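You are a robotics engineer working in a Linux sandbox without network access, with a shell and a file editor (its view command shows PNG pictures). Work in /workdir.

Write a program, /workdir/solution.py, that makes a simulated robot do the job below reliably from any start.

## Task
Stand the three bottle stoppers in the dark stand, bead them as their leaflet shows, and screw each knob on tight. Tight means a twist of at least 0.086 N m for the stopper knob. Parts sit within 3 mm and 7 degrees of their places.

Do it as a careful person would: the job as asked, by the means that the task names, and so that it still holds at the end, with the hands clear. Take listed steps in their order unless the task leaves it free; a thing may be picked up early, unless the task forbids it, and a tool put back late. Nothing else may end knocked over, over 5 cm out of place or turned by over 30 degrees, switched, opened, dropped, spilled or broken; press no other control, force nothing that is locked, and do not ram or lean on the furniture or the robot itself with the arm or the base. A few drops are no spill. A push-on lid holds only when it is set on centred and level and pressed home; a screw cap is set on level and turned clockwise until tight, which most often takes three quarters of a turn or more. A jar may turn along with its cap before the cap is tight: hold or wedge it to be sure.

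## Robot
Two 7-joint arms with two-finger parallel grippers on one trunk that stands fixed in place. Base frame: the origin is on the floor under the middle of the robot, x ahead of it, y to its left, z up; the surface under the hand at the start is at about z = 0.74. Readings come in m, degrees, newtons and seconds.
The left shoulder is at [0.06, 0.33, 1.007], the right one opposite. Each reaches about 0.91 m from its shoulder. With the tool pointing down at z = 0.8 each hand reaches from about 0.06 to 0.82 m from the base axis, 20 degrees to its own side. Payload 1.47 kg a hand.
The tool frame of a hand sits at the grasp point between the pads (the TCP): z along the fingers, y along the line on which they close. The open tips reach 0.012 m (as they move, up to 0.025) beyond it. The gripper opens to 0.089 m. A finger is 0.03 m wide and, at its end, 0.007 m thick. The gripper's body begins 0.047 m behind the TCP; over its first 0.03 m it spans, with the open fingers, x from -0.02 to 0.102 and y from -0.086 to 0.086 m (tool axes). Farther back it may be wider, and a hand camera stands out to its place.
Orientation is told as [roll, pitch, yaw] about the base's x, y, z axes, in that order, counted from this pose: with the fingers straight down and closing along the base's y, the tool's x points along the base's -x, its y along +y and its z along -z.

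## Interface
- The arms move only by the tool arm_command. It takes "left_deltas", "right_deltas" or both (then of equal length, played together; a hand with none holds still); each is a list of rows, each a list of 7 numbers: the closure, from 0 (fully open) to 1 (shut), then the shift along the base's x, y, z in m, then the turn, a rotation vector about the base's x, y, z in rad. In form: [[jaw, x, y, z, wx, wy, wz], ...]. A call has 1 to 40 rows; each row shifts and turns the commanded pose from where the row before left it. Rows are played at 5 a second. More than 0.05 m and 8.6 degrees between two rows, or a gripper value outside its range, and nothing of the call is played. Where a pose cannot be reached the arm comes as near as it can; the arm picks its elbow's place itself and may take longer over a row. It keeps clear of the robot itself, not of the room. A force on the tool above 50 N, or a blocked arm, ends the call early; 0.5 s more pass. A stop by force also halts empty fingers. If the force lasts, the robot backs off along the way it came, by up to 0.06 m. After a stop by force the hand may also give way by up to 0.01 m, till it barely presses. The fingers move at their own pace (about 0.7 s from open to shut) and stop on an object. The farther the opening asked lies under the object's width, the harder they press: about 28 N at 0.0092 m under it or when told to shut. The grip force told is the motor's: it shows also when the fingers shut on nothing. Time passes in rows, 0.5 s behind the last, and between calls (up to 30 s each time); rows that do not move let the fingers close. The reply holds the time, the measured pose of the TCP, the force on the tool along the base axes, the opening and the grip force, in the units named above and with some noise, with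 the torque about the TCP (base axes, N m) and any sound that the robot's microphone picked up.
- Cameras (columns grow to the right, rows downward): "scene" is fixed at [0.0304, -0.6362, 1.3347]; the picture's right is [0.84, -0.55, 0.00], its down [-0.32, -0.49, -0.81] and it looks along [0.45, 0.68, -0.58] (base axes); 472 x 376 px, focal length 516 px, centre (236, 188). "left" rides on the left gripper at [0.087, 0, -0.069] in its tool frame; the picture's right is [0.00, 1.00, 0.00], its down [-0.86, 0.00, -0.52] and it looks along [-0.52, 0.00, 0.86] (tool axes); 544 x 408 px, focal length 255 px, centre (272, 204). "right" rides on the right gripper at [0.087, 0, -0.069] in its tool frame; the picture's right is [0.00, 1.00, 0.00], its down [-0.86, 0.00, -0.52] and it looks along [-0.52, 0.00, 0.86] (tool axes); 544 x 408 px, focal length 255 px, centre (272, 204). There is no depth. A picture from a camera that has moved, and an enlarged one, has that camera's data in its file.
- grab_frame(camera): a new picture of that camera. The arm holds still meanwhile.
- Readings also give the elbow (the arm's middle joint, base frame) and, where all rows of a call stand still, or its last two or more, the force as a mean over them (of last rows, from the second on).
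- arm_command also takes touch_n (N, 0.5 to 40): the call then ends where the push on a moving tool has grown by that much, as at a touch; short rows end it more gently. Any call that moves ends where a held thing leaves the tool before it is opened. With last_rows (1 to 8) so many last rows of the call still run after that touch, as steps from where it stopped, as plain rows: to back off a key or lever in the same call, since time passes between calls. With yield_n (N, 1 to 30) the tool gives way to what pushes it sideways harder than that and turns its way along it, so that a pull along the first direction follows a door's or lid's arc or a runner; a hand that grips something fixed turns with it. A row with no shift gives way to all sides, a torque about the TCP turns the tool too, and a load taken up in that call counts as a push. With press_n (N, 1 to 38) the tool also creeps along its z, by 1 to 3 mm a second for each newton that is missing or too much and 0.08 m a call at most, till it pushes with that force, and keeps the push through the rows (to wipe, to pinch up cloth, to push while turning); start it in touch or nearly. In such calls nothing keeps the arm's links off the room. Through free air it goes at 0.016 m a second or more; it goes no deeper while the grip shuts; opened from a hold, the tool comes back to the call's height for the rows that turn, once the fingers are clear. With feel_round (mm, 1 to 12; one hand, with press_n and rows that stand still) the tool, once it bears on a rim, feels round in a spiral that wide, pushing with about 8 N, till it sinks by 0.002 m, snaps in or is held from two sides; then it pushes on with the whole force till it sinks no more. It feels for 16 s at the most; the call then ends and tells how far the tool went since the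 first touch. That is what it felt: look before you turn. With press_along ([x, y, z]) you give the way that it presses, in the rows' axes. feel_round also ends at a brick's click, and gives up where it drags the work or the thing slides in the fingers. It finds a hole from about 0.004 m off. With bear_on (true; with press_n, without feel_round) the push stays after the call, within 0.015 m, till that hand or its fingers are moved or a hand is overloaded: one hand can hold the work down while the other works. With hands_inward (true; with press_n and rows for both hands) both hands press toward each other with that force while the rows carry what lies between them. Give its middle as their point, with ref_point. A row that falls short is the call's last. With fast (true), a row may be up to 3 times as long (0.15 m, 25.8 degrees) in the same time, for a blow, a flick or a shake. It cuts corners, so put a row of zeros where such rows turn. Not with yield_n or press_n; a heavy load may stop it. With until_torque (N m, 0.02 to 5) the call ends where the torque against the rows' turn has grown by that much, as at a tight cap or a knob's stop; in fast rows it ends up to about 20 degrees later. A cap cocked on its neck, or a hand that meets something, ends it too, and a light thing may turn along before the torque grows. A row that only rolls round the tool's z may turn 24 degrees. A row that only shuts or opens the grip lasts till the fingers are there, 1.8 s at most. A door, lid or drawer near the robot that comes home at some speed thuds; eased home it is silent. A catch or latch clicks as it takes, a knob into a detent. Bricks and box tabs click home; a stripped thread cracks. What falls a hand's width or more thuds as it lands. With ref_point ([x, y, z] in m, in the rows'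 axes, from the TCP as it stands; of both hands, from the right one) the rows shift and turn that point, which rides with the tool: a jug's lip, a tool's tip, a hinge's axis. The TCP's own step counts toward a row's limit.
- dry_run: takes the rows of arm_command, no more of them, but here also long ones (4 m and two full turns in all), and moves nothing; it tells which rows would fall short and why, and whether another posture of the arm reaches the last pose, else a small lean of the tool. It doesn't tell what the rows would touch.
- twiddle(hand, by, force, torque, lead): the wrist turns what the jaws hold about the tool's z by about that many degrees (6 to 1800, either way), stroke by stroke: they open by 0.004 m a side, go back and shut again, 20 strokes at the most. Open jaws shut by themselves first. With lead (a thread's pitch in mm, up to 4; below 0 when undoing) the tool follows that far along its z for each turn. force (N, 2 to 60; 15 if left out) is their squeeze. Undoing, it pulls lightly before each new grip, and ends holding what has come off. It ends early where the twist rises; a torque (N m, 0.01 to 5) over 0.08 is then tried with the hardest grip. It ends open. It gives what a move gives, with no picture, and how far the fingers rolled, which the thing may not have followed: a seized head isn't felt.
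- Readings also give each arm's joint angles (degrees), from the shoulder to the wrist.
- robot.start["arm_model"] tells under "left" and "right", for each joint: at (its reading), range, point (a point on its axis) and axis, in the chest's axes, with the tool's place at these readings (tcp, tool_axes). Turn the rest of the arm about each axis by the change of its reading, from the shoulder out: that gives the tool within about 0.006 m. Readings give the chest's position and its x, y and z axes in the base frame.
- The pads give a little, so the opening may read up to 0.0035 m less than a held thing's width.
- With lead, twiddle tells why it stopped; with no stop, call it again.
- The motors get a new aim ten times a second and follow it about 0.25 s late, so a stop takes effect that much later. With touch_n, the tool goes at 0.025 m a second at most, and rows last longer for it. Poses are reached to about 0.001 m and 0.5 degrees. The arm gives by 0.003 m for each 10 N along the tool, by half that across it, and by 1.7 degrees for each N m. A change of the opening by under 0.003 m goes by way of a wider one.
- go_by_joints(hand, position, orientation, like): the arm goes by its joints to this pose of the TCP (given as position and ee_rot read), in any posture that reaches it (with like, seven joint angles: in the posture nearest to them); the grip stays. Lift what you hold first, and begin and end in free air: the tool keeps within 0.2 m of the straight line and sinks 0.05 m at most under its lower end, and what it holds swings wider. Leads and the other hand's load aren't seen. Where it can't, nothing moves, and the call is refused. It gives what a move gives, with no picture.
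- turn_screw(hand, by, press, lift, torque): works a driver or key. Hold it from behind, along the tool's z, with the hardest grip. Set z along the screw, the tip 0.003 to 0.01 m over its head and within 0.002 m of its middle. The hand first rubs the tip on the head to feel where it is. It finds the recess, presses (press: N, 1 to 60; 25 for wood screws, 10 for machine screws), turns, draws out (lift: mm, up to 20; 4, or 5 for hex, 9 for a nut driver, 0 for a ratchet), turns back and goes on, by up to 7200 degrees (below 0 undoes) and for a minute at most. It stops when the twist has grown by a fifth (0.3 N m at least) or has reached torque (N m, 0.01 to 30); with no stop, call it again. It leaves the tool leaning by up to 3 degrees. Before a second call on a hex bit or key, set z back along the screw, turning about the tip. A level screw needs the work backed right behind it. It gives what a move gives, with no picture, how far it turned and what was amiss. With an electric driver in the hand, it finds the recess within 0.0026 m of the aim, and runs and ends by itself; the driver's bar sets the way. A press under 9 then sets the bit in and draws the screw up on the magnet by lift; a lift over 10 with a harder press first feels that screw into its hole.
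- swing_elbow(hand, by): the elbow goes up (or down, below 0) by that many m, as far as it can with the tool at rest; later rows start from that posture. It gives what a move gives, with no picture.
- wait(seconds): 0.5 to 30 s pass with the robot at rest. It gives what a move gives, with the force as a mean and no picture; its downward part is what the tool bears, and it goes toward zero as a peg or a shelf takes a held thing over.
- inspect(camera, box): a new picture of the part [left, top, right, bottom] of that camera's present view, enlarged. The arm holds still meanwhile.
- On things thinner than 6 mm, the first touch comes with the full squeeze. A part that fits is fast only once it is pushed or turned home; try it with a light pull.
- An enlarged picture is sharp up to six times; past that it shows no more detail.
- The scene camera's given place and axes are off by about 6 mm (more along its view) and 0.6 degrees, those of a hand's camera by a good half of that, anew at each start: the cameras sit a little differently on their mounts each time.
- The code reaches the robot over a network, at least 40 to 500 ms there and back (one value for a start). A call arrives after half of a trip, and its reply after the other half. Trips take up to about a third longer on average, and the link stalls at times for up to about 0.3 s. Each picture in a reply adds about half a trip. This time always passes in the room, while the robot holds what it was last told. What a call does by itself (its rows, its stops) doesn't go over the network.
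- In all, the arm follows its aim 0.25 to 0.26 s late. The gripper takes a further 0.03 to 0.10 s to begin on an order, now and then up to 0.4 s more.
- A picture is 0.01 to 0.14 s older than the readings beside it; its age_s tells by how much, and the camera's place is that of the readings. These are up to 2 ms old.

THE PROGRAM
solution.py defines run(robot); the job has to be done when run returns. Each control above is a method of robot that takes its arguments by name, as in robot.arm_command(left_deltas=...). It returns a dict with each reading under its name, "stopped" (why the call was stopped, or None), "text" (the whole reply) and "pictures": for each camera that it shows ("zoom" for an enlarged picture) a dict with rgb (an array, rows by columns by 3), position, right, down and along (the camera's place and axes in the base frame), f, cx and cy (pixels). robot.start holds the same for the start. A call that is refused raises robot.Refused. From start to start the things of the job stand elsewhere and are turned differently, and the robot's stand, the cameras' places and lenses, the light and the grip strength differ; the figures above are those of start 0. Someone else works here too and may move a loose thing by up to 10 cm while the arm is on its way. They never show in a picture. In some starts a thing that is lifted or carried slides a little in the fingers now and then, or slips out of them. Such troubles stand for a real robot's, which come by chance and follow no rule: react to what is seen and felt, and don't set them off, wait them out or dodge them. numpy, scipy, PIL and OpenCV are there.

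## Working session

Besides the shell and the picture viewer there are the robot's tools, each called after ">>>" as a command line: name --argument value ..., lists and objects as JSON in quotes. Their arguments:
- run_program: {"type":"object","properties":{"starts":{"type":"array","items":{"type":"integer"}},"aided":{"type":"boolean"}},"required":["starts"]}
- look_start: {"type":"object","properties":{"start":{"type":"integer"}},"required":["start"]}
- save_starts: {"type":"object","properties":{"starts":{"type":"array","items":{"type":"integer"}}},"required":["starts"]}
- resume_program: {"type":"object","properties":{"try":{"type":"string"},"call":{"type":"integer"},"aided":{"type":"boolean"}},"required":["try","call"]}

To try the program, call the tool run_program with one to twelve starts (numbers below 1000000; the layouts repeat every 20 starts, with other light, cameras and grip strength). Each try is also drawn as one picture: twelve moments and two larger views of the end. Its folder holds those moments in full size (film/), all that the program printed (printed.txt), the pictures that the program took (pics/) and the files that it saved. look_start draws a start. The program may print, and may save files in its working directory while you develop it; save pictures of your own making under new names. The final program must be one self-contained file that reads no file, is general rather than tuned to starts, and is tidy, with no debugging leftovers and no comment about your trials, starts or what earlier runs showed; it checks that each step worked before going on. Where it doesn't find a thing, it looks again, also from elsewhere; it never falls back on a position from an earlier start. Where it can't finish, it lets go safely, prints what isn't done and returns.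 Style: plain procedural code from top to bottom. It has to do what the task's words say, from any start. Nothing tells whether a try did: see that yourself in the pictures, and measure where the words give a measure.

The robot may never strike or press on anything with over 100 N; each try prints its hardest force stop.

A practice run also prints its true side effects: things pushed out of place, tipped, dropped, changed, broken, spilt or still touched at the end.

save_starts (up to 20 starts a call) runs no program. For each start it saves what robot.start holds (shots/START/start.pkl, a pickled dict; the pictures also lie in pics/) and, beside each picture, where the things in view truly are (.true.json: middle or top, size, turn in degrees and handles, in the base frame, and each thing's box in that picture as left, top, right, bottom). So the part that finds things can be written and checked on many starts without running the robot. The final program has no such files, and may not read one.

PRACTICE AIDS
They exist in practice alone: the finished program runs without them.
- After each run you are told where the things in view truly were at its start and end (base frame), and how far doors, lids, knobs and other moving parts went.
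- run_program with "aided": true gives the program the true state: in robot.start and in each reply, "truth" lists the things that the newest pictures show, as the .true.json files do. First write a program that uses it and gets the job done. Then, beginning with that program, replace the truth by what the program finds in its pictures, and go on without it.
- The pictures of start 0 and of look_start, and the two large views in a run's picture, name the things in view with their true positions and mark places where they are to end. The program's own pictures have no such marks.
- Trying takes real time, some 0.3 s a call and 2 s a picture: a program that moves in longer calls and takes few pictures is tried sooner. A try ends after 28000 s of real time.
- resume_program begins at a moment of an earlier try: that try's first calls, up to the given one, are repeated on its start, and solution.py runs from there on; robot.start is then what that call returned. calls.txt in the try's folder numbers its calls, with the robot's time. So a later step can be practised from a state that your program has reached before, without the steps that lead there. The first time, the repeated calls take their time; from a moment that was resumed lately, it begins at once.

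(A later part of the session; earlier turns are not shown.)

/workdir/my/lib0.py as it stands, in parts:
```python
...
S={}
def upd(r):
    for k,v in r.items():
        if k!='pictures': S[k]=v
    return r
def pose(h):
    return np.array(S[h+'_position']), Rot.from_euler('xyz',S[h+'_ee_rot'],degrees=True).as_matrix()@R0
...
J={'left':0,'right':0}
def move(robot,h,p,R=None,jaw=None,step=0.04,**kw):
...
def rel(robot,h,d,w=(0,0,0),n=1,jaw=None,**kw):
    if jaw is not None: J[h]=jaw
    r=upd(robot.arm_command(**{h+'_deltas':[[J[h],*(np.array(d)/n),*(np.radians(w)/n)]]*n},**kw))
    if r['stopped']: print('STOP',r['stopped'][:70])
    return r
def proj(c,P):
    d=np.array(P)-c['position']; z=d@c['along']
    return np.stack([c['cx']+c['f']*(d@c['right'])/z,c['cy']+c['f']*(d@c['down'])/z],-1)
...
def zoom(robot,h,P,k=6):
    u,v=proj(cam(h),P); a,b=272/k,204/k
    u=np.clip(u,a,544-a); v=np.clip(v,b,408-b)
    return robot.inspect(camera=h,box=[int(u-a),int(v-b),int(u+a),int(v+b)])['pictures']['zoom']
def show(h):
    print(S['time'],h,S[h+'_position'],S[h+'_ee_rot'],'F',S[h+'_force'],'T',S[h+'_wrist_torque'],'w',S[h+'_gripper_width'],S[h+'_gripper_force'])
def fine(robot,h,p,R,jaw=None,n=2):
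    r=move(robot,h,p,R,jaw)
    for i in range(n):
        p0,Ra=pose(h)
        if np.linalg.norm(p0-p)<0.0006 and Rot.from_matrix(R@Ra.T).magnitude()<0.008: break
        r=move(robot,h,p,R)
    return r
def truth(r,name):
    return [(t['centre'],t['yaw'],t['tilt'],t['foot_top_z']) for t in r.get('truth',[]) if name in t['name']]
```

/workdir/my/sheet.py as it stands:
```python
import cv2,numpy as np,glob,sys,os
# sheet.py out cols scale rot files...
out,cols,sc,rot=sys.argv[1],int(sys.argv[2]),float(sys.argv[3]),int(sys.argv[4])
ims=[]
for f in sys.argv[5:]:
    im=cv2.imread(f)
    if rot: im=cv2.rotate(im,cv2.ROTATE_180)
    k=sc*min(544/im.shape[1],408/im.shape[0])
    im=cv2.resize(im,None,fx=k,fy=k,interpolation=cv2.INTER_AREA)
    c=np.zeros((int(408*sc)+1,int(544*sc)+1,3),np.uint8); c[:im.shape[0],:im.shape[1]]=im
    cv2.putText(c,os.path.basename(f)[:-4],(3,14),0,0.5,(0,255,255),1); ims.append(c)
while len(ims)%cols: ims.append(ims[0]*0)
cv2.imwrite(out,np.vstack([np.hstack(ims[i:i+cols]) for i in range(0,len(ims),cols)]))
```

```bash
cd /workdir; cut -c1-220 $(ls -d runs/*/ | tail -1)printed.txt | head -20
```

```text
[0.312, -0.085, 0.747]
86.9 right [0.3127, -0.0843, 0.7675] [0.3, -0.3, -0.2] F [-0.1, -0.2, 0.1] T [0.03, 0.0, -0.01] w 0.0165 16.8
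white bottom at 0.8077000000000001
[0.552, -0.178, 0.753]
110.3 right [0.552, -0.1777, 0.7734] [-0.1, -0.1, 0.1] F [0.3, 0.3, -0.7] T [0.03, 0.02, -0.01] w 0.0277 28.2
orange bottom at 0.8213
[0.26, 0.085, 0.747]
134.5 right [0.2599, 0.0854, 0.7659] [-0.3, 0.0, -0.1] F [0.6, -0.1, 0.1] T [0.0, -0.02, -0.02] w 0.0159 18.4
white bottom at 0.8474999999999999
154.7 right [0.2369, -0.0177, 0.7684] [0.0, 0.1, 0.0] F [-0.3, -0.1, -0.4] T [0.02, 0.0, -0.01] w 0.0175 24.9
STOP stopped in row 10 (right hand): the force on the tool changed by as mu
163.7 right [0.3842, -0.0784, 0.8923] [0.1, -0.4, -0.1] F [-0.1, -1.1, -0.5] T [0.02, -0.02, 0.0] w 0.0175 25.4
knob bottom at 0.8639
169.0 right [0.3861, -0.0767, 0.8858] [-0.1, 0.3, 179.9] F [-0.9, -0.8, 12.3] T [-0.06, -0.01, 0.02] w 0.0173 24.0
    []
    [-0.04  -0.003  0.005]
    [([0.384, -0.078, 0.807], -97.0)] [([0.391, -0.021, 0.766], -98.0)] [([0.385, -0.077, 0.853], 73.0)]
176.5 right [0.3858, -0.0767, 0.8858] [-0.1, 0.3, 179.9] F [1.0, 0.6, 0.3] T [0.01, 0.02, 0.0] w 0.0263 0.0
183.6 right [0.3874, -0.0774, 0.8768] [0.0, 0.2, 179.9] F [-1.9, -1.9, 15.7] T [-0.16, -0.04, 0.03] w 0.0169 27.6
    []
```

```bash
cd /workdir; cat > my/kin.py <<'E'
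import numpy as np, pickle
from scipy.spatial.transform import Rotation as Rot
from scipy.optimize import least_squares
M=pickle.load(open('/workdir/shots/0/start.pkl','rb'))['arm_model']
R0=np.diag([-1.,1,-1])
def ori(yaw=0,pitch=0,roll=0):
    return Rot.from_euler('z',yaw,degrees=True).as_matrix()@Rot.from_euler('xy',[roll,pitch],degrees=True).as_matrix()@R0
def fk(h,q):
    m=M[h]; R=np.eye(3); t=np.array([0,0,1.007]); pts=[]
    for i in range(7):
        p=np.array(m['point'][i]); pts.append(R@p+t)
        Ri=Rot.from_rotvec(np.array(m['axis'][i])*np.radians(q[i]-m['at'][i])).as_matrix()
        t=t+R@(p-Ri@p); R=R@Ri
    return R@m['tcp']+t, R@np.array(m['tool_axes']).T, np.array(pts)
def ik(h,p,R,q0,w=1e-4):
    rg=np.array(M[h]['range'])
    def f(q):
        a,B,_=fk(h,q); return np.r_[a-p,0.3*Rot.from_matrix(B@R.T).as_rotvec(),w*np.radians(q-q0)*10]
    s=least_squares(f,np.clip(q0,rg[:,0]+6,rg[:,1]-6),bounds=(rg[:,0]+5,rg[:,1]-5))
    return s.x,np.linalg.norm(s.fun[:6])
if __name__=='__main__':
    np.set_printoptions(precision=3,suppress=True,linewidth=200)
    for h,sg in (('left',1),('right',-1)):
      for P in ([0.38,-0.08],[0.38,0.1],[0.5,-0.08],[0.5,0.14],[0.27,0]):
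        for phi in (0,-30,-90):
            if h=='right' and phi!=-30: continue
            best=[]
            for q0 in ([100,-10,0,60,90,70,-60],[100,-10,0,60,-90,70,60],[100,0,0,60,0,-30,0]):
                q0=np.array(q0,float)
                if h=='right': pass
                q,e=ik(h,np.array([*P,0.81]),ori(sg*phi+180,90),q0)
                best.append((round(e,3),q.round(0),fk(h,q)[2][[3,4]].round(2).tolist()))
            print(h,P,phi*sg); [print('    ',*b) for b in best if b[0]<0.002]
E
python3 my/kin.py
```

```text
left [0.38, -0.08] 0
     0.0 [115.  82. -39.  98. 115. -55. -16.] [[-0.04, 0.05, 1.0], [0.13, -0.1, 0.74]]
     0.0 [ 89.  42. -10. 123. -97.  82. 166.] [[0.07, 0.1, 1.19], [0.13, -0.06, 0.88]]
     0.0 [ 82.  70.  -2. 100.  82. -87. -10.] [[0.1, 0.04, 1.06], [0.13, -0.09, 0.74]]
left [0.38, -0.08] -30
     0.0 [ 97.  70. -25. 130.  52. -81.  28.] [[0.04, 0.04, 1.06], [0.18, 0.07, 0.74]]
     0.0 [  48.   35.   18.  144. -147.   94.  170.] [[0.19, 0.16, 1.22], [0.17, 0.05, 0.88]]
     0.0 [ 83.  66. -13. 128.  46. -90.  18.] [[0.11, 0.05, 1.08], [0.18, 0.06, 0.74]]
left [0.38, -0.08] -90
     0.0 [  57.   41.  -27.  136.  128.  100. -164.] [[0.2, 0.15, 1.2], [0.36, 0.17, 0.88]]
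     0.0 [ 17.  66.   9. 117. -69. -83.  -6.] [[0.33, 0.24, 1.08], [0.37, 0.17, 0.73]]
     0.0 [ 26.  66.   1. 116. -63. -90.  -2.] [[0.32, 0.2, 1.08], [0.38, 0.17, 0.73]]
left [0.38, 0.1] 0
     0.0 [149. 101. -42. 135. 135. -22.  -1.] [[-0.16, 0.16, 0.91], [0.13, 0.1, 0.73]]
     0.0 [  16.   46.   47.  157. -127.  122.  170.] [[0.28, 0.23, 1.18], [0.13, 0.11, 0.88]]
     0.0 [ 87.  66. -11. 141.  79. -84.  28.] [[0.08, 0.04, 1.08], [0.13, 0.14, 0.74]]
left [0.38, 0.1] -30
     0.0 [106.  93. -34. 155.  54. -90.  72.] [[0.01, 0.04, 0.95], [0.2, 0.29, 0.79]]
left [0.38, 0.1] -90
     0.0 [  54.   56.  -53.  142.  110.  131. -170.] [[0.25, 0.14, 1.15], [0.37, 0.35, 0.88]]
     0.0 [  82. -111. -128.  146.  -41.   35.  -92.] [[0.06, 0.6, 0.87], [0.3, 0.35, 0.81]]
     0.0 [ -3.  65.  -1. 125. -93. -90.  -9.] [[0.35, 0.34, 1.09], [0.37, 0.35, 0.74]]
left [0.5, -0.08] 0
     0.0 [101.  88. -44.  90. 105. -48. -12.] [[0.04, 0.03, 0.98], [0.25, -0.1, 0.74]]
     0.0 [  74.   46.  -11.  115. -111.   75.  164.] [[0.14, 0.1, 1.18], [0.25, -0.06, 0.88]]
     0.0 [ 70.  73.  -5.  90.  71. -79. -14.] [[0.17, 0.05, 1.04], [0.25, -0.1, 0.74]]
left [0.5, -0.08] -30
     0.0 [ 70.  69. -20. 116.  31. -83.  18.] [[0.17, 0.06, 1.07], [0.3, 0.06, 0.74]]
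     0.0 [  38.   38.   12.  132. -163.   82.  170.] [[0.23, 0.18, 1.2], [0.29, 0.05, 0.88]]
     0.0 [ 64.  67. -13. 115.  28. -86.  12.] [[0.2, 0.07, 1.07], [0.29, 0.06, 0.74]]
left [0.5, -0.08] -90
     0.0 [  44.   50.  -25.  114.  122.   97. -154.] [[0.26, 0.17, 1.16], [0.47, 0.17, 0.88]]
     0.0 [ 135. -111. -107.  118.  -10.   13. -107.] [[0.29, 0.48, 0.89], [0.43, 0.17, 0.83]]
     0.0 [ 27.  77. -11.  82. -63. -90.  24.] [[0.33, 0.2, 1.03], [0.53, 0.17, 0.74]]
left [0.5, 0.14] 0
     0.0 [ 87.  77. -33. 138.  61. -71.  41.] [[0.11, 0.04, 1.03], [0.25, 0.19, 0.75]]
     0.0 [  14.   35.   26.  151. -145.  101.  170.] [[0.25, 0.26, 1.22], [0.25, 0.15, 0.88]]
     0.0 [ 63.  67. -17. 135.  53. -89.  26.] [[0.2, 0.08, 1.08], [0.25, 0.17, 0.74]]
left [0.5, 0.14] -30
     0.0 [ 90. 110. -54. 142.  40. -90.  86.] [[0.1, 0.07, 0.88], [0.32, 0.33, 0.8]]
left [0.5, 0.14] -90
     0.0 [  18.   48.  -28.  118.   95.  110. -162.] [[0.3, 0.28, 1.17], [0.48, 0.39, 0.88]]
     0.0 [  98. -111. -111.  124.  -24.   43.  -97.] [[0.14, 0.59, 0.88], [0.42, 0.39, 0.82]]
     0.0 [ -9.  73.   3.  91. -99. -90.  16.] [[0.35, 0.38, 1.04], [0.52, 0.39, 0.74]]
left [0.27, 0] 0
     0.0 [135.  77. -34. 118. 126. -56. -10.] [[-0.13, 0.1, 1.03], [0.02, -0.01, 0.74]]
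     0.0 [133.  42. -34. 140. -72.  70. 170.] [[-0.07, 0.14, 1.2], [0.02, 0.01, 0.88]]
     0.0 [ 97.  65.  -0. 122.  97. -89.   7.] [[0.02, 0.04, 1.08], [0.02, 0.01, 0.73]]
left [0.27, 0] -30
     0.0 [143.  81. -29. 150.  81. -58.  48.] [[-0.16, 0.13, 1.01], [0.08, 0.17, 0.76]]
     0.0 [  36.   43.   43.  162. -138.  120.  170.] [[0.22, 0.17, 1.2], [0.06, 0.13, 0.88]]
     0.0 [108.  69. -13. 147.  69. -90.  37.] [[-0.02, 0.05, 1.07], [0.08, 0.16, 0.75]]
left [0.27, 0] -90
     0.0 [  78.   45.  -46.  159.  131.  122. -170.] [[0.14, 0.11, 1.19], [0.26, 0.25, 0.88]]
     0.0 [ 11.  66.   9. 144. -74. -90. -31.] [[0.34, 0.27, 1.08], [0.23, 0.25, 0.74]]
     0.0 [ 11.  66.   9. 144. -74. -90. -31.] [[0.34, 0.27, 1.08], [0.23, 0.25, 0.74]]
right [0.38, -0.08] 30
     0.0 [104.  88. -34. 153.  53. -90.  66.] [[0.02, -0.04, 0.97], [0.2, -0.26, 0.78]]
right [0.38, 0.1] 30
     0.0 [ 98.  70. -26. 126.  53. -78.  25.] [[0.04, -0.04, 1.06], [0.18, -0.05, 0.74]]
     0.0 [  53.   36.   15.  141. -145.   91.  170.] [[0.18, -0.15, 1.22], [0.17, -0.03, 0.88]]
     0.0 [ 80.  65. -10. 124.  46. -90.  12.] [[0.12, -0.05, 1.08], [0.17, -0.04, 0.74]]
right [0.5, -0.08] 30
     0.0 [ 86.  92. -49. 138.  34. -90.  65.] [[0.12, -0.04, 0.96], [0.32, -0.26, 0.78]]
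right [0.5, 0.14] 30
     0.0 [ 76.  72. -21. 106.  38. -75.  14.] [[0.15, -0.05, 1.05], [0.3, 0.0, 0.74]]
     0.0 [  51.   42.    5.  121. -155.   76.  170.] [[0.21, -0.15, 1.19], [0.29, 0.01, 0.88]]
     0.0 [ 68.  70. -12. 104.  33. -79.   6.] [[0.18, -0.06, 1.06], [0.29, 0.01, 0.73]]
right [0.27, 0] 30
     0.0 [143.  81. -29. 150.  81. -58.  48.] [[-0.16, -0.13, 1.01], [0.08, -0.17, 0.76]]
     0.0 [  36.   43.   43.  162. -138.  120.  170.] [[0.22, -0.17, 1.2], [0.06, -0.13, 0.88]]
     0.0 [108.  69. -13. 147.  69. -90.  37.] [[-0.02, -0.05, 1.07], [0.08, -0.16, 0.75]]
```

```bash
cd /workdir; cat > my/e.py <<'E'
def run(robot):
    upd(robot.start)
    fine(robot,'left',[0.45,0.30,1.0],ori(0,0)); 
    fine(robot,'right',[0.45,-0.15,1.0],ori(0,0),jaw=0.72); show('right')
    R=ori(-20,-50)
    fine(robot,'left',[0.40,0.25,1.08],R); show('left')
    fine(robot,'right',[0.62,0.08,1.0],ori(-20,0),jaw=0.72); show('right')
    out=[]
    for yaw in (-35,-125):
        fine(robot,'right',[0.62,0.08,1.0],ori(yaw,0),jaw=0.72); show('right')
        out.append((pose('right'),zoom(robot,'left',[0.62,0.08,1.06],1.3)))
    fine(robot,'right',[0.62,0.08,1.0],ori(-35,0),jaw=0.4); show('right')
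    out.append((pose('right'),zoom(robot,'left',[0.62,0.08,1.06],1.3)))
    pickle.dump(out,open('hand.pkl','wb'))
E
cat my/lib0.py my/e.py > solution.py
```

```text
(no output)
```

>>> run_program --starts '[10]'

```text
start 10: the program ran to its end; ended at 27 s after 24 calls; force stops 0; side effects: none; picture: runs/010_start10/film.png
truly, at the start (base frame, m): dark stopper stand middle [0.471, 0.077, 0.766], turned -94.0 degrees; bottle stopper middle [0.615, 0.144, 0.807], turned -90.0 degrees; gold disc bead middle [0.485, 0.244, 0.754], turned -41.0 degrees; blue ball bead middle [0.402, 0.126, 0.75], turned 144.0 degrees; gold disc bead middle [0.646, 0.208, 0.745], turned -43.0 degrees; white ball bead middle [0.338, -0.108, 0.747], turned -171.0 degrees; bottle stopper middle [0.615, 0.092, 0.807], turned -90.0 degrees; white ball bead middle [0.54, 0.085, 0.747], turned -156.0 degrees; orange ball bead middle [0.323, 0.154, 0.753], turned 128.0 degrees; white ball bead middle [0.675, 0.023, 0.747], turned 38.0 degrees; bottle stopper middle [0.615, 0.04, 0.807], turned -90.0 degrees; green ring bead middle [0.687, -0.043, 0.746], turned 154.0 degrees; gold disc bead middle [0.407, 0.066, 0.745], turned 179.0 degrees; red barrel bead middle [0.525, -0.062, 0.76], turned 18.0 degrees; gold disc bead middle [0.418, -0.168, 0.745], turned -52.0 degrees; stopper knob middle [0.33, -0.146, 0.748], turned -85.0 degrees
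truly, at the end (base frame, m): dark stopper stand middle [0.471, 0.077, 0.766], turned -94.0 degrees; bottle stopper middle [0.615, 0.144, 0.807], turned -90.0 degrees; gold disc bead middle [0.485, 0.244, 0.754], turned -41.0 degrees; blue ball bead middle [0.402, 0.126, 0.75], turned 144.0 degrees; gold disc bead middle [0.646, 0.208, 0.745], turned -43.0 degrees; white ball bead middle [0.338, -0.108, 0.747], turned -171.0 degrees; bottle stopper middle [0.615, 0.092, 0.807], turned -90.0 degrees; white ball bead middle [0.54, 0.085, 0.747], turned -156.0 degrees; orange ball bead middle [0.323, 0.154, 0.753], turned 128.0 degrees; white ball bead middle [0.675, 0.023, 0.747], turned 38.0 degrees; bottle stopper middle [0.615, 0.04, 0.807], turned -90.0 degrees; green ring bead middle [0.687, -0.043, 0.746], turned 154.0 degrees; gold disc bead middle [0.407, 0.066, 0.745], turned 179.0 degrees; red barrel bead middle [0.525, -0.062, 0.76], turned 18.0 degrees; gold disc bead middle [0.418, -0.168, 0.745], turned -52.0 degrees; stopper knob middle [0.33, -0.146, 0.748], turned -85.0 degrees
6.2 right [0.4501, -0.1506, 1.0001] [-0.1, -0.1, 0.0] F [0.0, 0.5, 0.7] T [-0.01, 0.02, 0.02] w 0.0249 0.1
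10.0 left [0.4002, 0.2494, 1.08] [0.0, -50.0, -20.0] F [0.4, -0.3, 0.3] T [0.01, -0.02, 0.02] w 0.089 0.1
15.6 right [0.6113, 0.067, 0.999] [0.3, 0.3, -19.0] F [-1.0, 0.5, 0.2] T [-0.02, 0.0, -0.01] w 0.0249 0.1
18.2 right [0.6116, 0.069, 0.9978] [0.2, -0.1, -24.1] F [0.3, -1.1, 0.2] T [-0.02, -0.01, 0.03] w 0.0249 0.0
23.2 right [0.6123, 0.0732, 0.9975] [0.7, 0.4, -92.8] F [0.6, 0.1, 0.4] T [-0.01, -0.02, 0.02] w 0.0249 0.1
26.6 right [0.6125, 0.0735, 0.9968] [0.8, 0.2, -66.9] F [0.0, -0.1, 0.1] T [-0.02, -0.02, -0.03] w 0.0536 0.3
```

```bash
cd /workdir; D=$(ls -d runs/*/ | tail -1); find $D -name "*.pkl"; cat > my/h.py <<E
import pickle,cv2,numpy as np,glob
exec(open('my/lib0.py').read())
out=pickle.load(open(glob.glob('$D**/hand.pkl',recursive=True)[0],'rb'))
ims=[]
for k,((p,R),c) in enumerate(out):
    # rectify on the tool's plane that faces the camera
    s=3000; ax=1 if k!=1 else 0
    a,z=np.meshgrid(np.arange(-0.08,0.12 if k==1 else 0.08,1/s),np.arange(-0.17,0.04,1/s))
    T=np.zeros(a.shape+(3,)); T[...,ax]=a; T[...,2]=z
    uv=proj(c,p+T@R.T).astype(np.float32)
    im=cv2.remap(c['rgb'][...,::-1],uv[...,0],uv[...,1],cv2.INTER_CUBIC)
    im=(255*(im/255.)**0.5).astype(np.uint8)
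    for v in np.arange(-0.08,0.121,0.02): cv2.line(im,(int((v+0.08)*s),0),(int((v+0.08)*s),999),(0,200,0) if abs(v)>1e-6 else (0,0,255),1)
    for v in np.arange(-0.16,0.041,0.02): cv2.line(im,(0,int((v+0.17)*s)),(999,int((v+0.17)*s)),(0,200,0) if abs(v)>1e-6 else (0,0,255),1)
    ims.append(im); print(R.T@(c['position']-p))
cv2.imwrite('my/a.png',np.hstack(ims))
E
python3 my/h.py
```

```text
runs/010_start10/hand.pkl
[ 0.37599894  0.07177515 -0.06070616]
[ 0.19948398 -0.32416462 -0.06317383]
[ 0.32100794 -0.20476641 -0.06304497]
```

View /workdir/my/a.png

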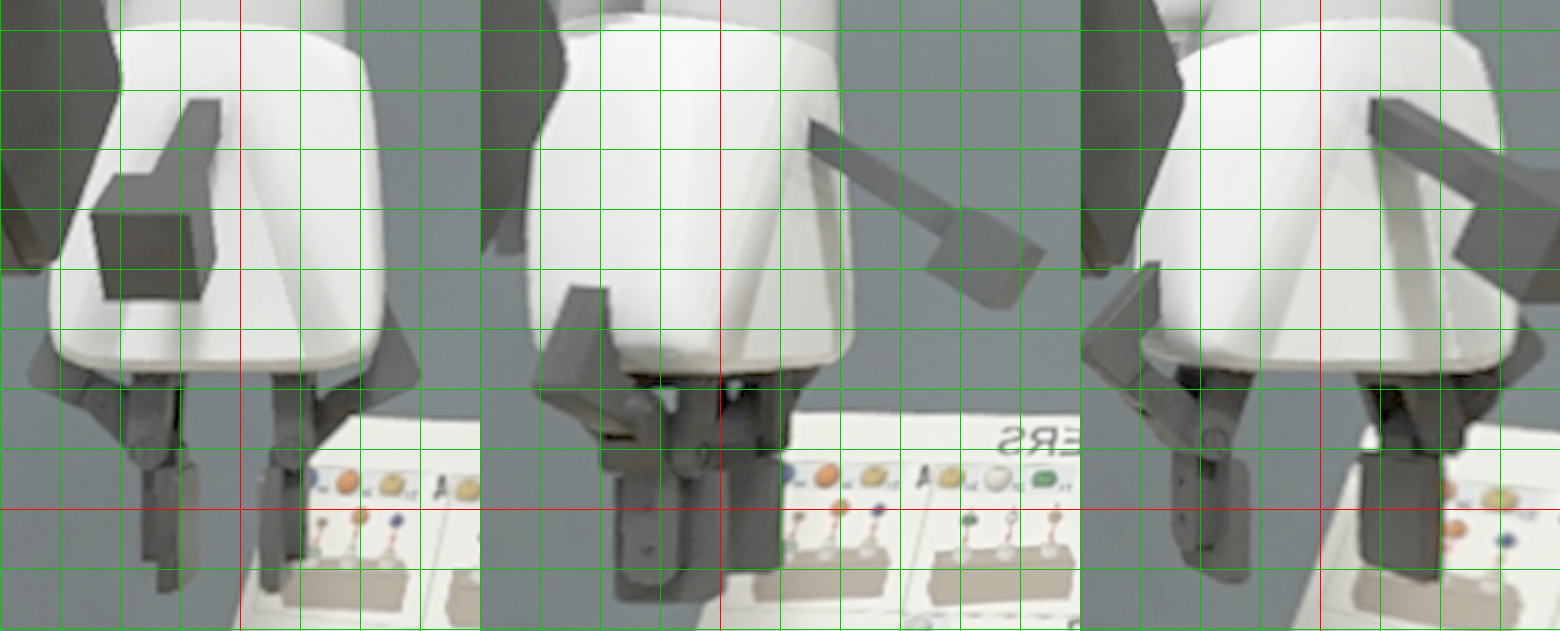

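```bash
cd /workdir; cat > my/k2.py <<'E'
from kin import *
np.set_printoptions(precision=3,suppress=True,linewidth=200)
h='left'
for P in ([0.38,-0.1],[0.38,0.02],[0.38,0.13],[0.5,-0.08],[0.5,0.14],[0.27,0]):
  for phi in (10,-10,-55,-90,-125):
    sols=[]
    for q0 in ([60,0,0,110,0,30,-140],[80,-30,-45,120,-25,40,-140],[30,0,20,120,40,30,160],[60,20,0,130,-80,60,-90],[30,20,-20,130,80,60,100],[0,0,0,130,90,70,20]):
        q,e=ik(h,np.array([*P,0.82]),ori(phi,-60),np.array(q0,float))
        if e<0.002 and all(np.abs(q-s).max()>50 for s in sols): sols.append(q)
    print(P,phi,' | '.join(str(q.round(0).astype(int).tolist())+str(fk(h,q)[2][[3,4]].round(2).tolist()) for q in sols[:2]))
E
cd my; python3 k2.py
```

```text
[0.38, -0.1] 10 [89, 29, -19, 119, -72, 54, -40][[0.08, 0.14, 1.24], [0.19, -0.08, 0.99]] | [68, 56, 16, 92, 97, -75, 145][[0.15, 0.07, 1.13], [0.15, -0.19, 0.89]]
[0.38, -0.1] -10 [70, 21, -2, 130, -103, 48, -33][[0.12, 0.19, 1.26], [0.21, -0.03, 1.0]] | [71, 44, 10, 118, 78, -62, 158][[0.13, 0.1, 1.18], [0.13, -0.09, 0.88]]
[0.38, -0.1] -55 [66, 35, -15, 146, -7, -61, -170][[0.16, 0.14, 1.22], [0.25, 0.11, 0.88]] | [31, 37, 23, 146, 3, -60, 164][[0.23, 0.2, 1.21], [0.22, 0.09, 0.88]]
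[0.38, -0.1] -90 [30, 41, -2, 126, -69, -56, -165][[0.26, 0.22, 1.2], [0.4, 0.15, 0.88]] | [31, 20, 11, 132, 112, 42, 29][[0.18, 0.25, 1.27], [0.34, 0.08, 1.0]]
[0.38, -0.1] -125 [39, 62, -18, 79, -102, -82, -141][[0.29, 0.16, 1.1], [0.56, 0.07, 0.89]] | [-3, 40, 41, 115, 49, 49, 49][[0.28, 0.31, 1.21], [0.44, 0.09, 0.99]]
[0.38, 0.02] 10 [71, 14, -5, 142, -88, 56, -29][[0.1, 0.22, 1.28], [0.2, 0.02, 1.0]] | [67, 41, 11, 127, 91, -67, 166][[0.14, 0.11, 1.19], [0.14, -0.04, 0.88]]
[0.38, 0.02] -10 [58, 7, 1, 150, -117, 47, -23][[0.11, 0.25, 1.29], [0.21, 0.08, 1.0]] | [41, 40, 32, 145, 61, -77, 170][[0.21, 0.16, 1.2], [0.13, 0.05, 0.88]]
[0.38, 0.02] -55 [58, 35, -26, 159, -24, -76, -170][[0.19, 0.17, 1.22], [0.25, 0.23, 0.88]] | [11, 33, 22, 162, -17, -68, 163][[0.26, 0.27, 1.22], [0.22, 0.21, 0.88]]
[0.38, 0.02] -90 [29, 39, -19, 136, -79, -70, -170][[0.26, 0.24, 1.2], [0.39, 0.27, 0.88]] | [140, -56, -130, 133, -114, -23, -160][[0.28, 0.47, 1.14], [0.41, 0.27, 0.88]]
[0.38, 0.02] -125 [28, 55, -17, 97, -112, -83, -156][[0.3, 0.22, 1.14], [0.55, 0.21, 0.88]] | [168, -62, -140, 91, -155, -59, -126][[0.34, 0.35, 1.11], [0.57, 0.18, 0.9]]
[0.38, 0.13] 10 [58, 1, -2, 159, -102, 54, -23][[0.09, 0.28, 1.3], [0.2, 0.13, 1.0]] | [-42, -64, 118, 143, 149, -11, 132][[-0.11, 0.11, 1.11], [0.15, 0.03, 0.9]]
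[0.38, 0.13] -10 [57, -6, -12, 166, -135, 46, -17][[0.08, 0.32, 1.3], [0.21, 0.18, 1.01]] | [-30, -70, 109, 156, 170, 14, 102][[-0.16, 0.15, 1.09], [0.15, 0.1, 0.93]]
[0.38, 0.13] -55 [84, -88, -119, 160, -145, 21, -149][[0.07, 0.63, 0.99], [0.27, 0.35, 0.89]] | [10, -6, 9, 166, 133, 46, 17][[0.08, 0.32, 1.3], [0.26, 0.26, 1.01]]
[0.38, 0.13] -90 [-21, 38, 12, 136, -107, -55, -170][[0.27, 0.4, 1.21], [0.39, 0.38, 0.88]] | [128, -51, -135, 131, -135, -35, -147][[0.24, 0.5, 1.16], [0.42, 0.38, 0.89]]
[0.38, 0.13] -125 [17, 53, -20, 104, -121, -86, -165][[0.32, 0.27, 1.15], [0.54, 0.32, 0.88]] | [153, -61, -139, 98, -163, -65, -130][[0.32, 0.42, 1.12], [0.56, 0.29, 0.9]]
[0.5, -0.08] 10 [82, 36, -28, 112, -77, 41, -44][[0.11, 0.13, 1.22], [0.31, -0.06, 0.99]] | [114, 63, -66, 118, -20, 14, -77][[-0.01, 0.06, 1.12], [0.28, -0.04, 0.96]]
[0.5, -0.08] -10 [53, 27, -1, 120, -116, 39, -34][[0.17, 0.19, 1.24], [0.33, -0.01, 1.0]] | [61, 45, 4, 114, 66, -52, 157][[0.18, 0.11, 1.18], [0.25, -0.07, 0.88]]
[0.5, -0.08] -55 [42, 40, -9, 130, -26, -53, -168][[0.23, 0.19, 1.2], [0.37, 0.13, 0.88]] | [10, 43, 28, 133, -13, -46, 161][[0.28, 0.27, 1.19], [0.34, 0.11, 0.88]]
[0.5, -0.08] -90 [28, 54, -11, 94, -86, -62, -142][[0.3, 0.22, 1.14], [0.55, 0.16, 0.89]] | [12, 32, 21, 115, 90, 40, 40][[0.25, 0.27, 1.23], [0.45, 0.1, 0.99]]
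[0.5, -0.08] -125 [-2, 53, 36, 89, 35, 62, 58][[0.32, 0.31, 1.15], [0.56, 0.12, 0.98]]
[0.5, 0.14] 10 [45, 12, -9, 144, -118, 44, -24][[0.14, 0.26, 1.28], [0.32, 0.14, 1.0]] | [31, 38, 19, 140, 61, -68, 170][[0.24, 0.2, 1.21], [0.25, 0.08, 0.88]]
[0.5, 0.14] -10 [31, 8, -3, 148, -154, 37, -11][[0.14, 0.28, 1.29], [0.33, 0.19, 1.01]] | [14, 35, 23, 153, 28, -71, 170][[0.26, 0.26, 1.22], [0.25, 0.17, 0.88]]
[0.5, 0.14] -55 [18, 38, -21, 142, -58, -69, -170][[0.27, 0.28, 1.21], [0.37, 0.35, 0.88]] | [15, 11, -4, 145, 121, 45, 24][[0.16, 0.31, 1.28], [0.37, 0.27, 1.0]]
[0.5, 0.14] -90 [9, 51, -19, 105, -99, -77, -155][[0.32, 0.31, 1.15], [0.53, 0.39, 0.88]] | [145, -59, -142, 99, -143, -48, -129][[0.3, 0.46, 1.12], [0.56, 0.38, 0.9]]
[0.5, 0.14] -125 [-8, 79, 28, 47, -158, -90, -125][[0.36, 0.35, 1.02], [0.69, 0.3, 0.91]] | [170, -80, -144, 46, -164, -89, -122][[0.36, 0.35, 1.01], [0.69, 0.29, 0.91]]
[0.27, 0] 10 [84, 13, 2, 143, -72, 65, -27][[0.07, 0.22, 1.28], [0.09, 0.0, 1.0]] | [77, 43, 18, 125, 104, -75, 169][[0.1, 0.1, 1.19], [0.03, -0.06, 0.88]]
[0.27, 0] -10 [73, 5, 9, 154, -95, 56, -25][[0.07, 0.26, 1.3], [0.1, 0.06, 1.0]] | [-24, -62, 120, 135, 151, -18, 129][[-0.17, 0.18, 1.12], [0.03, -0.02, 0.9]]
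[0.27, 0] -55 [74, 34, -13, 170, 4, -83, -170][[0.13, 0.13, 1.22], [0.14, 0.21, 0.88]] | [38, 36, 22, 170, 7, -85, 169][[0.21, 0.18, 1.22], [0.11, 0.2, 0.88]]
[0.27, 0] -90 [115, -86, -119, 155, -124, 15, -170][[0.23, 0.58, 1.0], [0.28, 0.25, 0.88]] | [25, -1, 15, 161, 118, 49, 21][[0.1, 0.3, 1.3], [0.24, 0.18, 1.01]]
[0.27, 0] -125 [29, 42, -10, 125, -108, -70, -167][[0.27, 0.22, 1.19], [0.43, 0.2, 0.88]] | [163, -54, -136, 118, -147, -43, -136][[0.32, 0.37, 1.15], [0.45, 0.17, 0.9]]
```

```bash
cd /workdir; awk '$2>160 && $2<170' runs/009_start0/calls.txt; cat > my/e.py <<'E'
rod=np.array([0.3838,-0.079])
def extra(r): return [l for l in r['text'].split('\n') if not l.startswith(('left_','right_','chest','time'))]
def run(robot):
    upd(robot.wait(seconds=0.5)); show('right')
    h='right'; J[h]=0.9; g='left'
    if S[h+'_gripper_width']<0.01: return
    phi=-8
    R=ori(phi,-60); tip=np.array([*rod,0.8075])+0.003*R[:,2]
    tcp=tip-0.025*R[:,2]
    move(robot,g,[0.35,0.25,1.0],ori(0,-20))
    pre=tcp-0.07*R[:,2]+[0,0.12,0.1]
    eul=Rot.from_matrix(R@R0.T).as_euler('xyz',degrees=True)
    r=upd(robot.go_by_joints(hand=g,position=list(pre),orientation=list(eul),like=[70,21,-2,130,-103,48,-33])); print(extra(r),S['left_joint angles']); show(g)
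    move(robot,g,tcp-0.07*R[:,2],R,jaw=0.55); show(g)
    zoom(robot,g,[*rod,0.83],2)
    fine(robot,g,tcp,R); show(g); print(S['left_joint angles'])
    rel(robot,g,[0,0,0],jaw=1); show(g)
    zoom(robot,g,[*rod,0.86],4)
    zoom(robot,h,[*rod,0.872],5)
    def st():
        r=robot.grab_frame(camera='left'); print('   ',[t[:2] for t in truth(r,'bottle') if t[0][0]<0.42],[t[:2] for t in truth(r,'stand')],[t[:2] for t in truth(r,'white') if t[0][2]>0.84])
    st()
    for k in range(4):
        r=upd(robot.twiddle(hand=h,by=540,lead=0.7,torque=0.12)); show(h); print(extra(r)); st()
        zoom(robot,g,[*rod,0.86],4)
        if 'tight' in r['text'] or 'rose' in r['text']: break
E
cat my/lib0.py my/e.py > solution.py
```

```text
106 161.0 s arm_command
107 163.7 s arm_command
108 164.1 s inspect
109 164.6 s inspect
110 165.8 s arm_command
111 169.0 s arm_command
```

>>> resume_program --try "009_start0" --call 109 --aided true

```text
start 0: the program ran to its end; ended at 329 s after 23 calls; force stops 0; side effects: stopper is still touched; picture: runs/011_start0/film.png
truly, at the start (base frame, m): dark stopper stand middle [0.391, -0.024, 0.766], turned -98.0 degrees; bottle stopper middle [0.486, 0.039, 0.807], turned -94.0 degrees; gold disc bead middle [0.302, 0.132, 0.745], turned -10.0 degrees; blue ball bead middle [0.333, -0.27, 0.75], turned 160.0 degrees; gold disc bead middle [0.427, 0.276, 0.754], turned 28.0 degrees; white ball bead middle [0.442, -0.264, 0.747], turned -90.0 degrees; bottle stopper middle [0.482, -0.013, 0.807], turned -94.0 degrees; white ball bead middle [0.312, -0.085, 0.747], turned 117.0 degrees; orange ball bead middle [0.552, -0.178, 0.753], turned 108.0 degrees; white ball bead middle [0.26, 0.085, 0.747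], turned 79.0 degrees; bottle stopper middle [0.479, -0.065, 0.807], turned -94.0 degrees; green ring bead middle [0.297, -0.006, 0.746], turned -90.0 degrees; gold disc bead middle [0.3, 0.2, 0.745], turned -123.0 degrees; red barrel bead middle [0.422, -0.192, 0.76], turned 138.0 degrees; gold disc bead middle [0.24, 0.04, 0.745], turned 37.0 degrees; stopper knob middle [0.573, -0.064, 0.748], turned 5.0 degrees
truly, at the end (base frame, m): dark stopper stand middle [0.391, -0.022, 0.766], turned -98.0 degrees; bottle stopper middle [0.486, 0.039, 0.807], turned -94.0 degrees; gold disc bead middle [0.302, 0.132, 0.745], turned -10.0 degrees; blue ball bead middle [0.333, -0.27, 0.75], turned 160.0 degrees; gold disc bead middle [0.427, 0.276, 0.754], turned 28.0 degrees; white ball bead middle [0.442, -0.264, 0.747], turned -90.0 degrees; bottle stopper middle [0.482, -0.013, 0.807], turned -94.0 degrees; white ball bead middle [0.384, -0.08, 0.813], turned 120.0 degrees; orange ball bead middle [0.384, -0.08, 0.833], turned 105.0 degrees; white ball bead middle [0.384, -0.079, 0.853], turned 80.0 degrees; bottle stopper middle [0.384, -0.079, 0.807], turned -94.0 degrees; green ring bead middle [0.297, -0.006, 0.746], turned -90.0 degrees; red barrel bead middle [0.423, -0.19, 0.76], turned 137.0 degrees; gold disc bead middle [0.24, 0.04, 0.745], turned 37.0 degrees; stopper knob middle [0.573, -0.064, 0.748], turned 5.0 degrees; stopper knob middle [0.384, -0.079, 0.868], turned 71.0 degrees
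164.6 right [0.3842, -0.0789, 0.8925] [0.1, -0.3, 0.0] F [0.3, -1.1, 1.4] T [0.01, 0.02, -0.03] w 0.0175 24.7
[] [70.2, -31.4, 1.4, 163.6, -81.2, 51.2, -58.1]
168.8 left [0.3052, 0.052, 0.9532] [0.5, -60.0, -8.3] F [-0.2, -0.6, 0.2] T [-0.02, -0.04, -0.01] w 0.0885 0.0
170.6 left [0.303, -0.0679, 0.8538] [0.0, -59.9, -8.0] F [-0.3, 1.0, -0.3] T [-0.01, -0.01, -0.02] w 0.0399 0.1
173.4 left [0.3646, -0.0765, 0.8189] [0.5, -59.9, -8.5] F [-0.3, -0.2, -0.4] T [0.0, 0.0, -0.01] w 0.0399 0.1
[65.7, 18.3, 3.5, 134.7, -101.2, 51.4, -31.6]
174.9 left [0.3647, -0.0763, 0.819] [0.4, -59.9, -8.4] F [-0.1, 0.3, 0.5] T [0.02, 0.0, 0.02] w 0.0247 28.1
    [([0.384, -0.079, 0.807], -96.0)] [([0.391, -0.021, 0.766], -98.0)] [([0.384, -0.079, 0.853], 79.0)]
205.3 right [0.3841, -0.079, 0.8905] [-0.4, 0.1, 179.7] F [0.8, 0.3, 1.5] T [-0.01, 0.0, -0.03] w 0.0276 0.1
['fingers rolled: 540.0', 'strokes: 4']
    [([0.384, -0.079, 0.807], -96.0)] [([0.391, -0.021, 0.766], -98.0)] [([0.384, -0.079, 0.853], 79.0)]
243.6 right [0.3833, -0.0796, 0.8896] [-0.7, 0.5, 179.6] F [0.5, 1.3, 0.5] T [-0.01, -0.01, 0.02] w 0.0276 0.0
['fingers rolled: 540.0', 'strokes: 5']
    [([0.384, -0.079, 0.807], -95.0)] [([0.391, -0.021, 0.766], -98.0)] [([0.384, -0.079, 0.853], 79.0)]
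282.2 right [0.3833, -0.0799, 0.889] [-1.1, 0.5, 179.9] F [0.1, -0.5, 1.1] T [-0.01, -0.01, -0.01] w 0.0264 0.1
['fingers rolled: 540.0', 'strokes: 5']
    [([0.384, -0.079, 0.807], -95.0)] [([0.391, -0.021, 0.766], -98.0)] [([0.384, -0.079, 0.853], 79.0)]
328.1 right [0.3835, -0.08, 0.8891] [-0.9, 0.6, -140.9] F [-0.6, -0.3, -0.1] T [0.0, -0.02, -0.01] w 0.0268 0.1
['fingers rolled: 500.0', 'strokes: 6', 'stopped: the twist at the wrist rose to the torque asked for']
    [([0.384, -0.079, 0.807], -94.0)] [([0.391, -0.022, 0.766], -98.0)] [([0.384, -0.079, 0.853], 80.0)]
```

```bash
cd /workdir; D=$(ls -d runs/*/ | tail -1); python3 my/sheet.py my/a.png 4 0.75 1 $(ls $D/pics/*zoom.png | tail -n 7 ) $(ls $D/film/*.png | tail -1)
```

```text
(no output)
```

View /workdir/my/a.png

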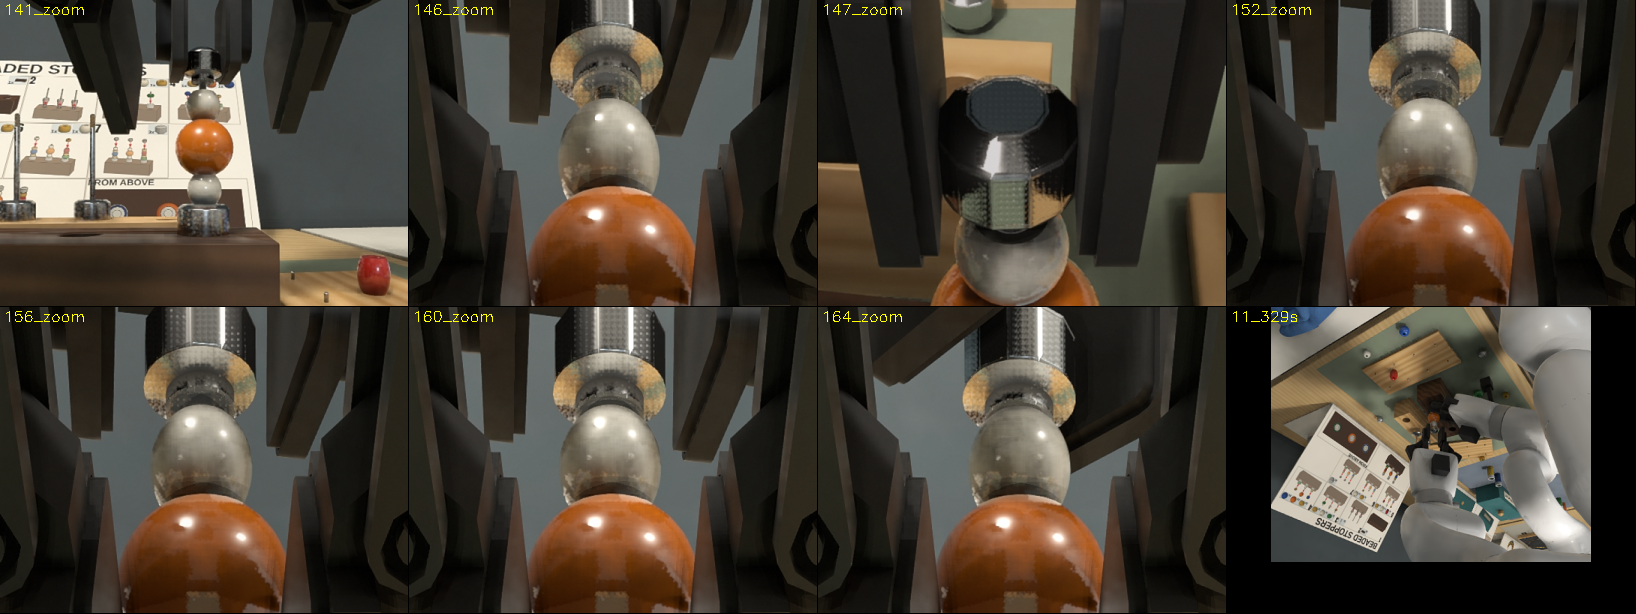

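```bash
cd /workdir; tail -2 runs/011_start0/calls.txt; cat > my/e.py <<'E'
rod=np.array([0.3838,-0.079])
def extra(r): return [l for l in r['text'].split('\n') if not l.startswith(('left_','right_','chest','time','right joints'))]
def run(robot):
    upd(robot.wait(seconds=0.5)); show('right')
    h='right'; J[h]=0.7; g='left'; J[g]=1
    def tq(n=4):
        rs=[upd(robot.wait(seconds=0.5)) for i in range(n)]
        return [np.round(np.mean([r[k+'_wrist_torque'][2] for r in rs]),3) for k in (h,g)]
    def st():
        r=robot.grab_frame(camera='left'); return [t[1] for t in truth(r,'bottle') if t[0][0]<0.42],[t[1] for t in truth(r,'knob') if t[0][2]>0.84]
    print(tq(8),st())
    rel(robot,h,[0,0,0],jaw=1); show(h); print(tq(),st())
    for k in range(8):
        r=rel(robot,h,[0,0,0],[0,0,-5],n=2); print(S[h+'_ee_rot'][2],S[h+'_gripper_width'],tq(),st(),extra(r))
    rel(robot,h,[0,0,0],jaw=0.7);rel(robot,h,[0,0,0],jaw=1)
    for k in range(10):
        r=rel(robot,h,[0,0,0],[0,0,4],n=2); print(S[h+'_ee_rot'][2],S[h+'_gripper_width'],tq(),st(),extra(r))
E
cat my/lib0.py my/e.py > solution.py
```

```text
131 328.4 s grab_frame
132 329.0 s inspect
```

>>> resume_program --try "011_start0" --call 132 --aided true

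```text
start 0: the program ran to its end; ended at 472 s after 126 calls; force stops 0; side effects: stopper bead11 is still touched; stopper knob1 is still touched; stopper is still touched; picture: runs/012_start0/film.png
truly, at the start (base frame, m): dark stopper stand middle [0.391, -0.024, 0.766], turned -98.0 degrees; bottle stopper middle [0.486, 0.039, 0.807], turned -94.0 degrees; gold disc bead middle [0.302, 0.132, 0.745], turned -10.0 degrees; blue ball bead middle [0.333, -0.27, 0.75], turned 160.0 degrees; gold disc bead middle [0.427, 0.276, 0.754], turned 28.0 degrees; white ball bead middle [0.442, -0.264, 0.747], turned -90.0 degrees; bottle stopper middle [0.482, -0.013, 0.807], turned -94.0 degrees; white ball bead middle [0.312, -0.085, 0.747], turned 117.0 degrees; orange ball bead middle [0.552, -0.178, 0.753], turned 108.0 degrees; white ball bead middle [0.26, 0.085, 0.747], turned 79.0 degrees; bottle stopper middle [0.479, -0.065, 0.807], turned -94.0 degrees; green ring bead middle [0.297, -0.006, 0.746], turned -90.0 degrees; gold disc bead middle [0.3, 0.2, 0.745], turned -123.0 degrees; red barrel bead middle [0.422, -0.192, 0.76], turned 138.0 degrees; gold disc bead middle [0.24, 0.04, 0.745], turned 37.0 degrees; stopper knob middle [0.573, -0.064, 0.748], turned 5.0 degrees
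truly, at the end (base frame, m): dark stopper stand middle [0.391, -0.022, 0.766], turned -98.0 degrees; bottle stopper middle [0.486, 0.039, 0.807], turned -94.0 degrees; gold disc bead middle [0.302, 0.132, 0.745], turned -10.0 degrees; blue ball bead middle [0.333, -0.27, 0.75], turned 160.0 degrees; gold disc bead middle [0.427, 0.276, 0.754], turned 28.0 degrees; white ball bead middle [0.442, -0.264, 0.747], turned -90.0 degrees; bottle stopper middle [0.482, -0.013, 0.807], turned -94.0 degrees; white ball bead middle [0.384, -0.08, 0.813], turned 121.0 degrees; orange ball bead middle [0.384, -0.08, 0.833], turned 106.0 degrees; white ball bead middle [0.384, -0.08, 0.853], turned 81.0 degrees; bottle stopper middle [0.384, -0.079, 0.807], turned -93.0 degrees; green ring bead middle [0.297, -0.006, 0.746], turned -90.0 degrees; gold disc bead middle [0.3, 0.2, 0.745], turned -123.0 degrees; red barrel bead middle [0.423, -0.19, 0.76], turned 137.0 degrees; gold disc bead middle [0.24, 0.04, 0.745], turned 37.0 degrees; stopper knob middle [0.573, -0.064, 0.748], turned 5.0 degrees
323.9 right [0.3822, -0.0803, 0.8913] [-1.7, 0.2, -179.9] F [-1.0, 1.3, 1.0] T [0.02, -0.03, -0.01] w 0.0264 0.0
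[np.float64(0.012), np.float64(0.011)] ([-94.0], [])
336.2 right [0.3821, -0.0802, 0.8914] [-1.8, 0.2, -179.8] F [-0.1, 0.7, 0.5] T [0.02, -0.02, -0.01] w 0.0177 28.1
[np.float64(0.03), np.float64(-0.032)] ([-94.0], [])
175.2 0.0177 [np.float64(0.035), np.float64(-0.04)] ([-94.0], []) []
170.3 0.0177 [np.float64(0.048), np.float64(-0.042)] ([-94.0], []) []
165.3 0.0177 [np.float64(0.042), np.float64(-0.058)] ([-94.0], []) []
160.3 0.0177 [np.float64(0.05), np.float64(-0.058)] ([-94.0], []) []
155.0 0.0177 [np.float64(0.065), np.float64(-0.065)] ([-94.0], []) []
150.3 0.0177 [np.float64(0.048), np.float64(-0.085)] ([-94.0], []) []
145.3 0.0177 [np.float64(0.06), np.float64(-0.092)] ([-94.0], []) []
140.2 0.0177 [np.float64(0.06), np.float64(-0.09)] ([-94.0], []) []
143.5 0.0176 [np.float64(-0.023), np.float64(0.02)] ([-93.0], []) []
147.6 0.0176 [np.float64(-0.02), np.float64(-0.015)] ([-93.0], []) []
151.8 0.0176 [np.float64(-0.025), np.float64(0.022)] ([-93.0], []) []
155.7 0.0176 [np.float64(-0.02), np.float64(0.01)] ([-93.0], []) []
160.0 0.0176 [np.float64(-0.02), np.float64(-0.0)] ([-93.0], []) []
163.6 0.0176 [np.float64(-0.012), np.float64(0.008)] ([-93.0], []) []
167.7 0.0176 [np.float64(-0.02), np.float64(0.005)] ([-93.0], []) []
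171.7 0.0176 [np.float64(-0.012), np.float64(0.008)] ([-93.0], []) []
175.7 0.0176 [np.float64(-0.005), np.float64(-0.008)] ([-93.0], []) []
180.0 0.0176 [np.float64(-0.005), np.float64(0.028)] ([-93.0], []) []
```

```bash
cd /workdir; D=$(ls -d runs/*/ | tail -1); sed 's/np.float64//g' $D/printed.txt
```

```text
323.9 right [0.3822, -0.0803, 0.8913] [-1.7, 0.2, -179.9] F [-1.0, 1.3, 1.0] T [0.02, -0.03, -0.01] w 0.0264 0.0
[(0.012), (0.011)] ([-94.0], [])
336.2 right [0.3821, -0.0802, 0.8914] [-1.8, 0.2, -179.8] F [-0.1, 0.7, 0.5] T [0.02, -0.02, -0.01] w 0.0177 28.1
[(0.03), (-0.032)] ([-94.0], [])
175.2 0.0177 [(0.035), (-0.04)] ([-94.0], []) []
170.3 0.0177 [(0.048), (-0.042)] ([-94.0], []) []
165.3 0.0177 [(0.042), (-0.058)] ([-94.0], []) []
160.3 0.0177 [(0.05), (-0.058)] ([-94.0], []) []
155.0 0.0177 [(0.065), (-0.065)] ([-94.0], []) []
150.3 0.0177 [(0.048), (-0.085)] ([-94.0], []) []
145.3 0.0177 [(0.06), (-0.092)] ([-94.0], []) []
140.2 0.0177 [(0.06), (-0.09)] ([-94.0], []) []
143.5 0.0176 [(-0.023), (0.02)] ([-93.0], []) []
147.6 0.0176 [(-0.02), (-0.015)] ([-93.0], []) []
151.8 0.0176 [(-0.025), (0.022)] ([-93.0], []) []
155.7 0.0176 [(-0.02), (0.01)] ([-93.0], []) []
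160.0 0.0176 [(-0.02), (-0.0)] ([-93.0], []) []
163.6 0.0176 [(-0.012), (0.008)] ([-93.0], []) []
167.7 0.0176 [(-0.02), (0.005)] ([-93.0], []) []
171.7 0.0176 [(-0.012), (0.008)] ([-93.0], []) []
175.7 0.0176 [(-0.005), (-0.008)] ([-93.0], []) []
180.0 0.0176 [(-0.005), (0.028)] ([-93.0], []) []
```

```bash
cd /workdir; cat > my/e.py <<'E'
rod=np.array([0.3838,-0.079])
def extra(r): return [l for l in r['text'].split('\n') if not l.startswith(('left_','right_','chest','time','right joints'))]
def run(robot):
    upd(robot.wait(seconds=0.5)); show('right')
    h='right'; J[h]=0.7; g='left'; J[g]=1
    def tq(r,n=3):
        rs=[r]+[upd(robot.wait(seconds=0.5)) for i in range(n)]
        return [float(np.round(np.mean([r[k+'_wrist_torque'][2] for r in rs]),3)) for k in (h,g)]
    def st():
        r=robot.grab_frame(camera='scene'); return [t[1] for t in truth(r,'bottle') if t[0][0]<0.42],[t[1] for t in truth(r,'knob') if t[0][2]>0.84]
    rel(robot,h,[0.0016,0.001,-0.002],[1.7,0,0]); rel(robot,h,[0,0,0],[0,0,120],n=6)
    rel(robot,h,[0,0,0],jaw=1); show(h)
    for k in range(14):
        r=rel(robot,h,[0,0,0],[0,0,-15],n=2); print(S[h+'_ee_rot'][2],S[h+'_gripper_width'],tq(r),st() if k%2 else '',extra(r))
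    for k in range(10):
        r=rel(robot,h,[0,0,0],[0,0,10],n=2); print(S[h+'_ee_rot'][2],S[h+'_gripper_width'],tq(r),st() if k%3==0 else '',extra(r))
E
cat my/lib0.py my/e.py > solution.py
```

```text
(no output)
```

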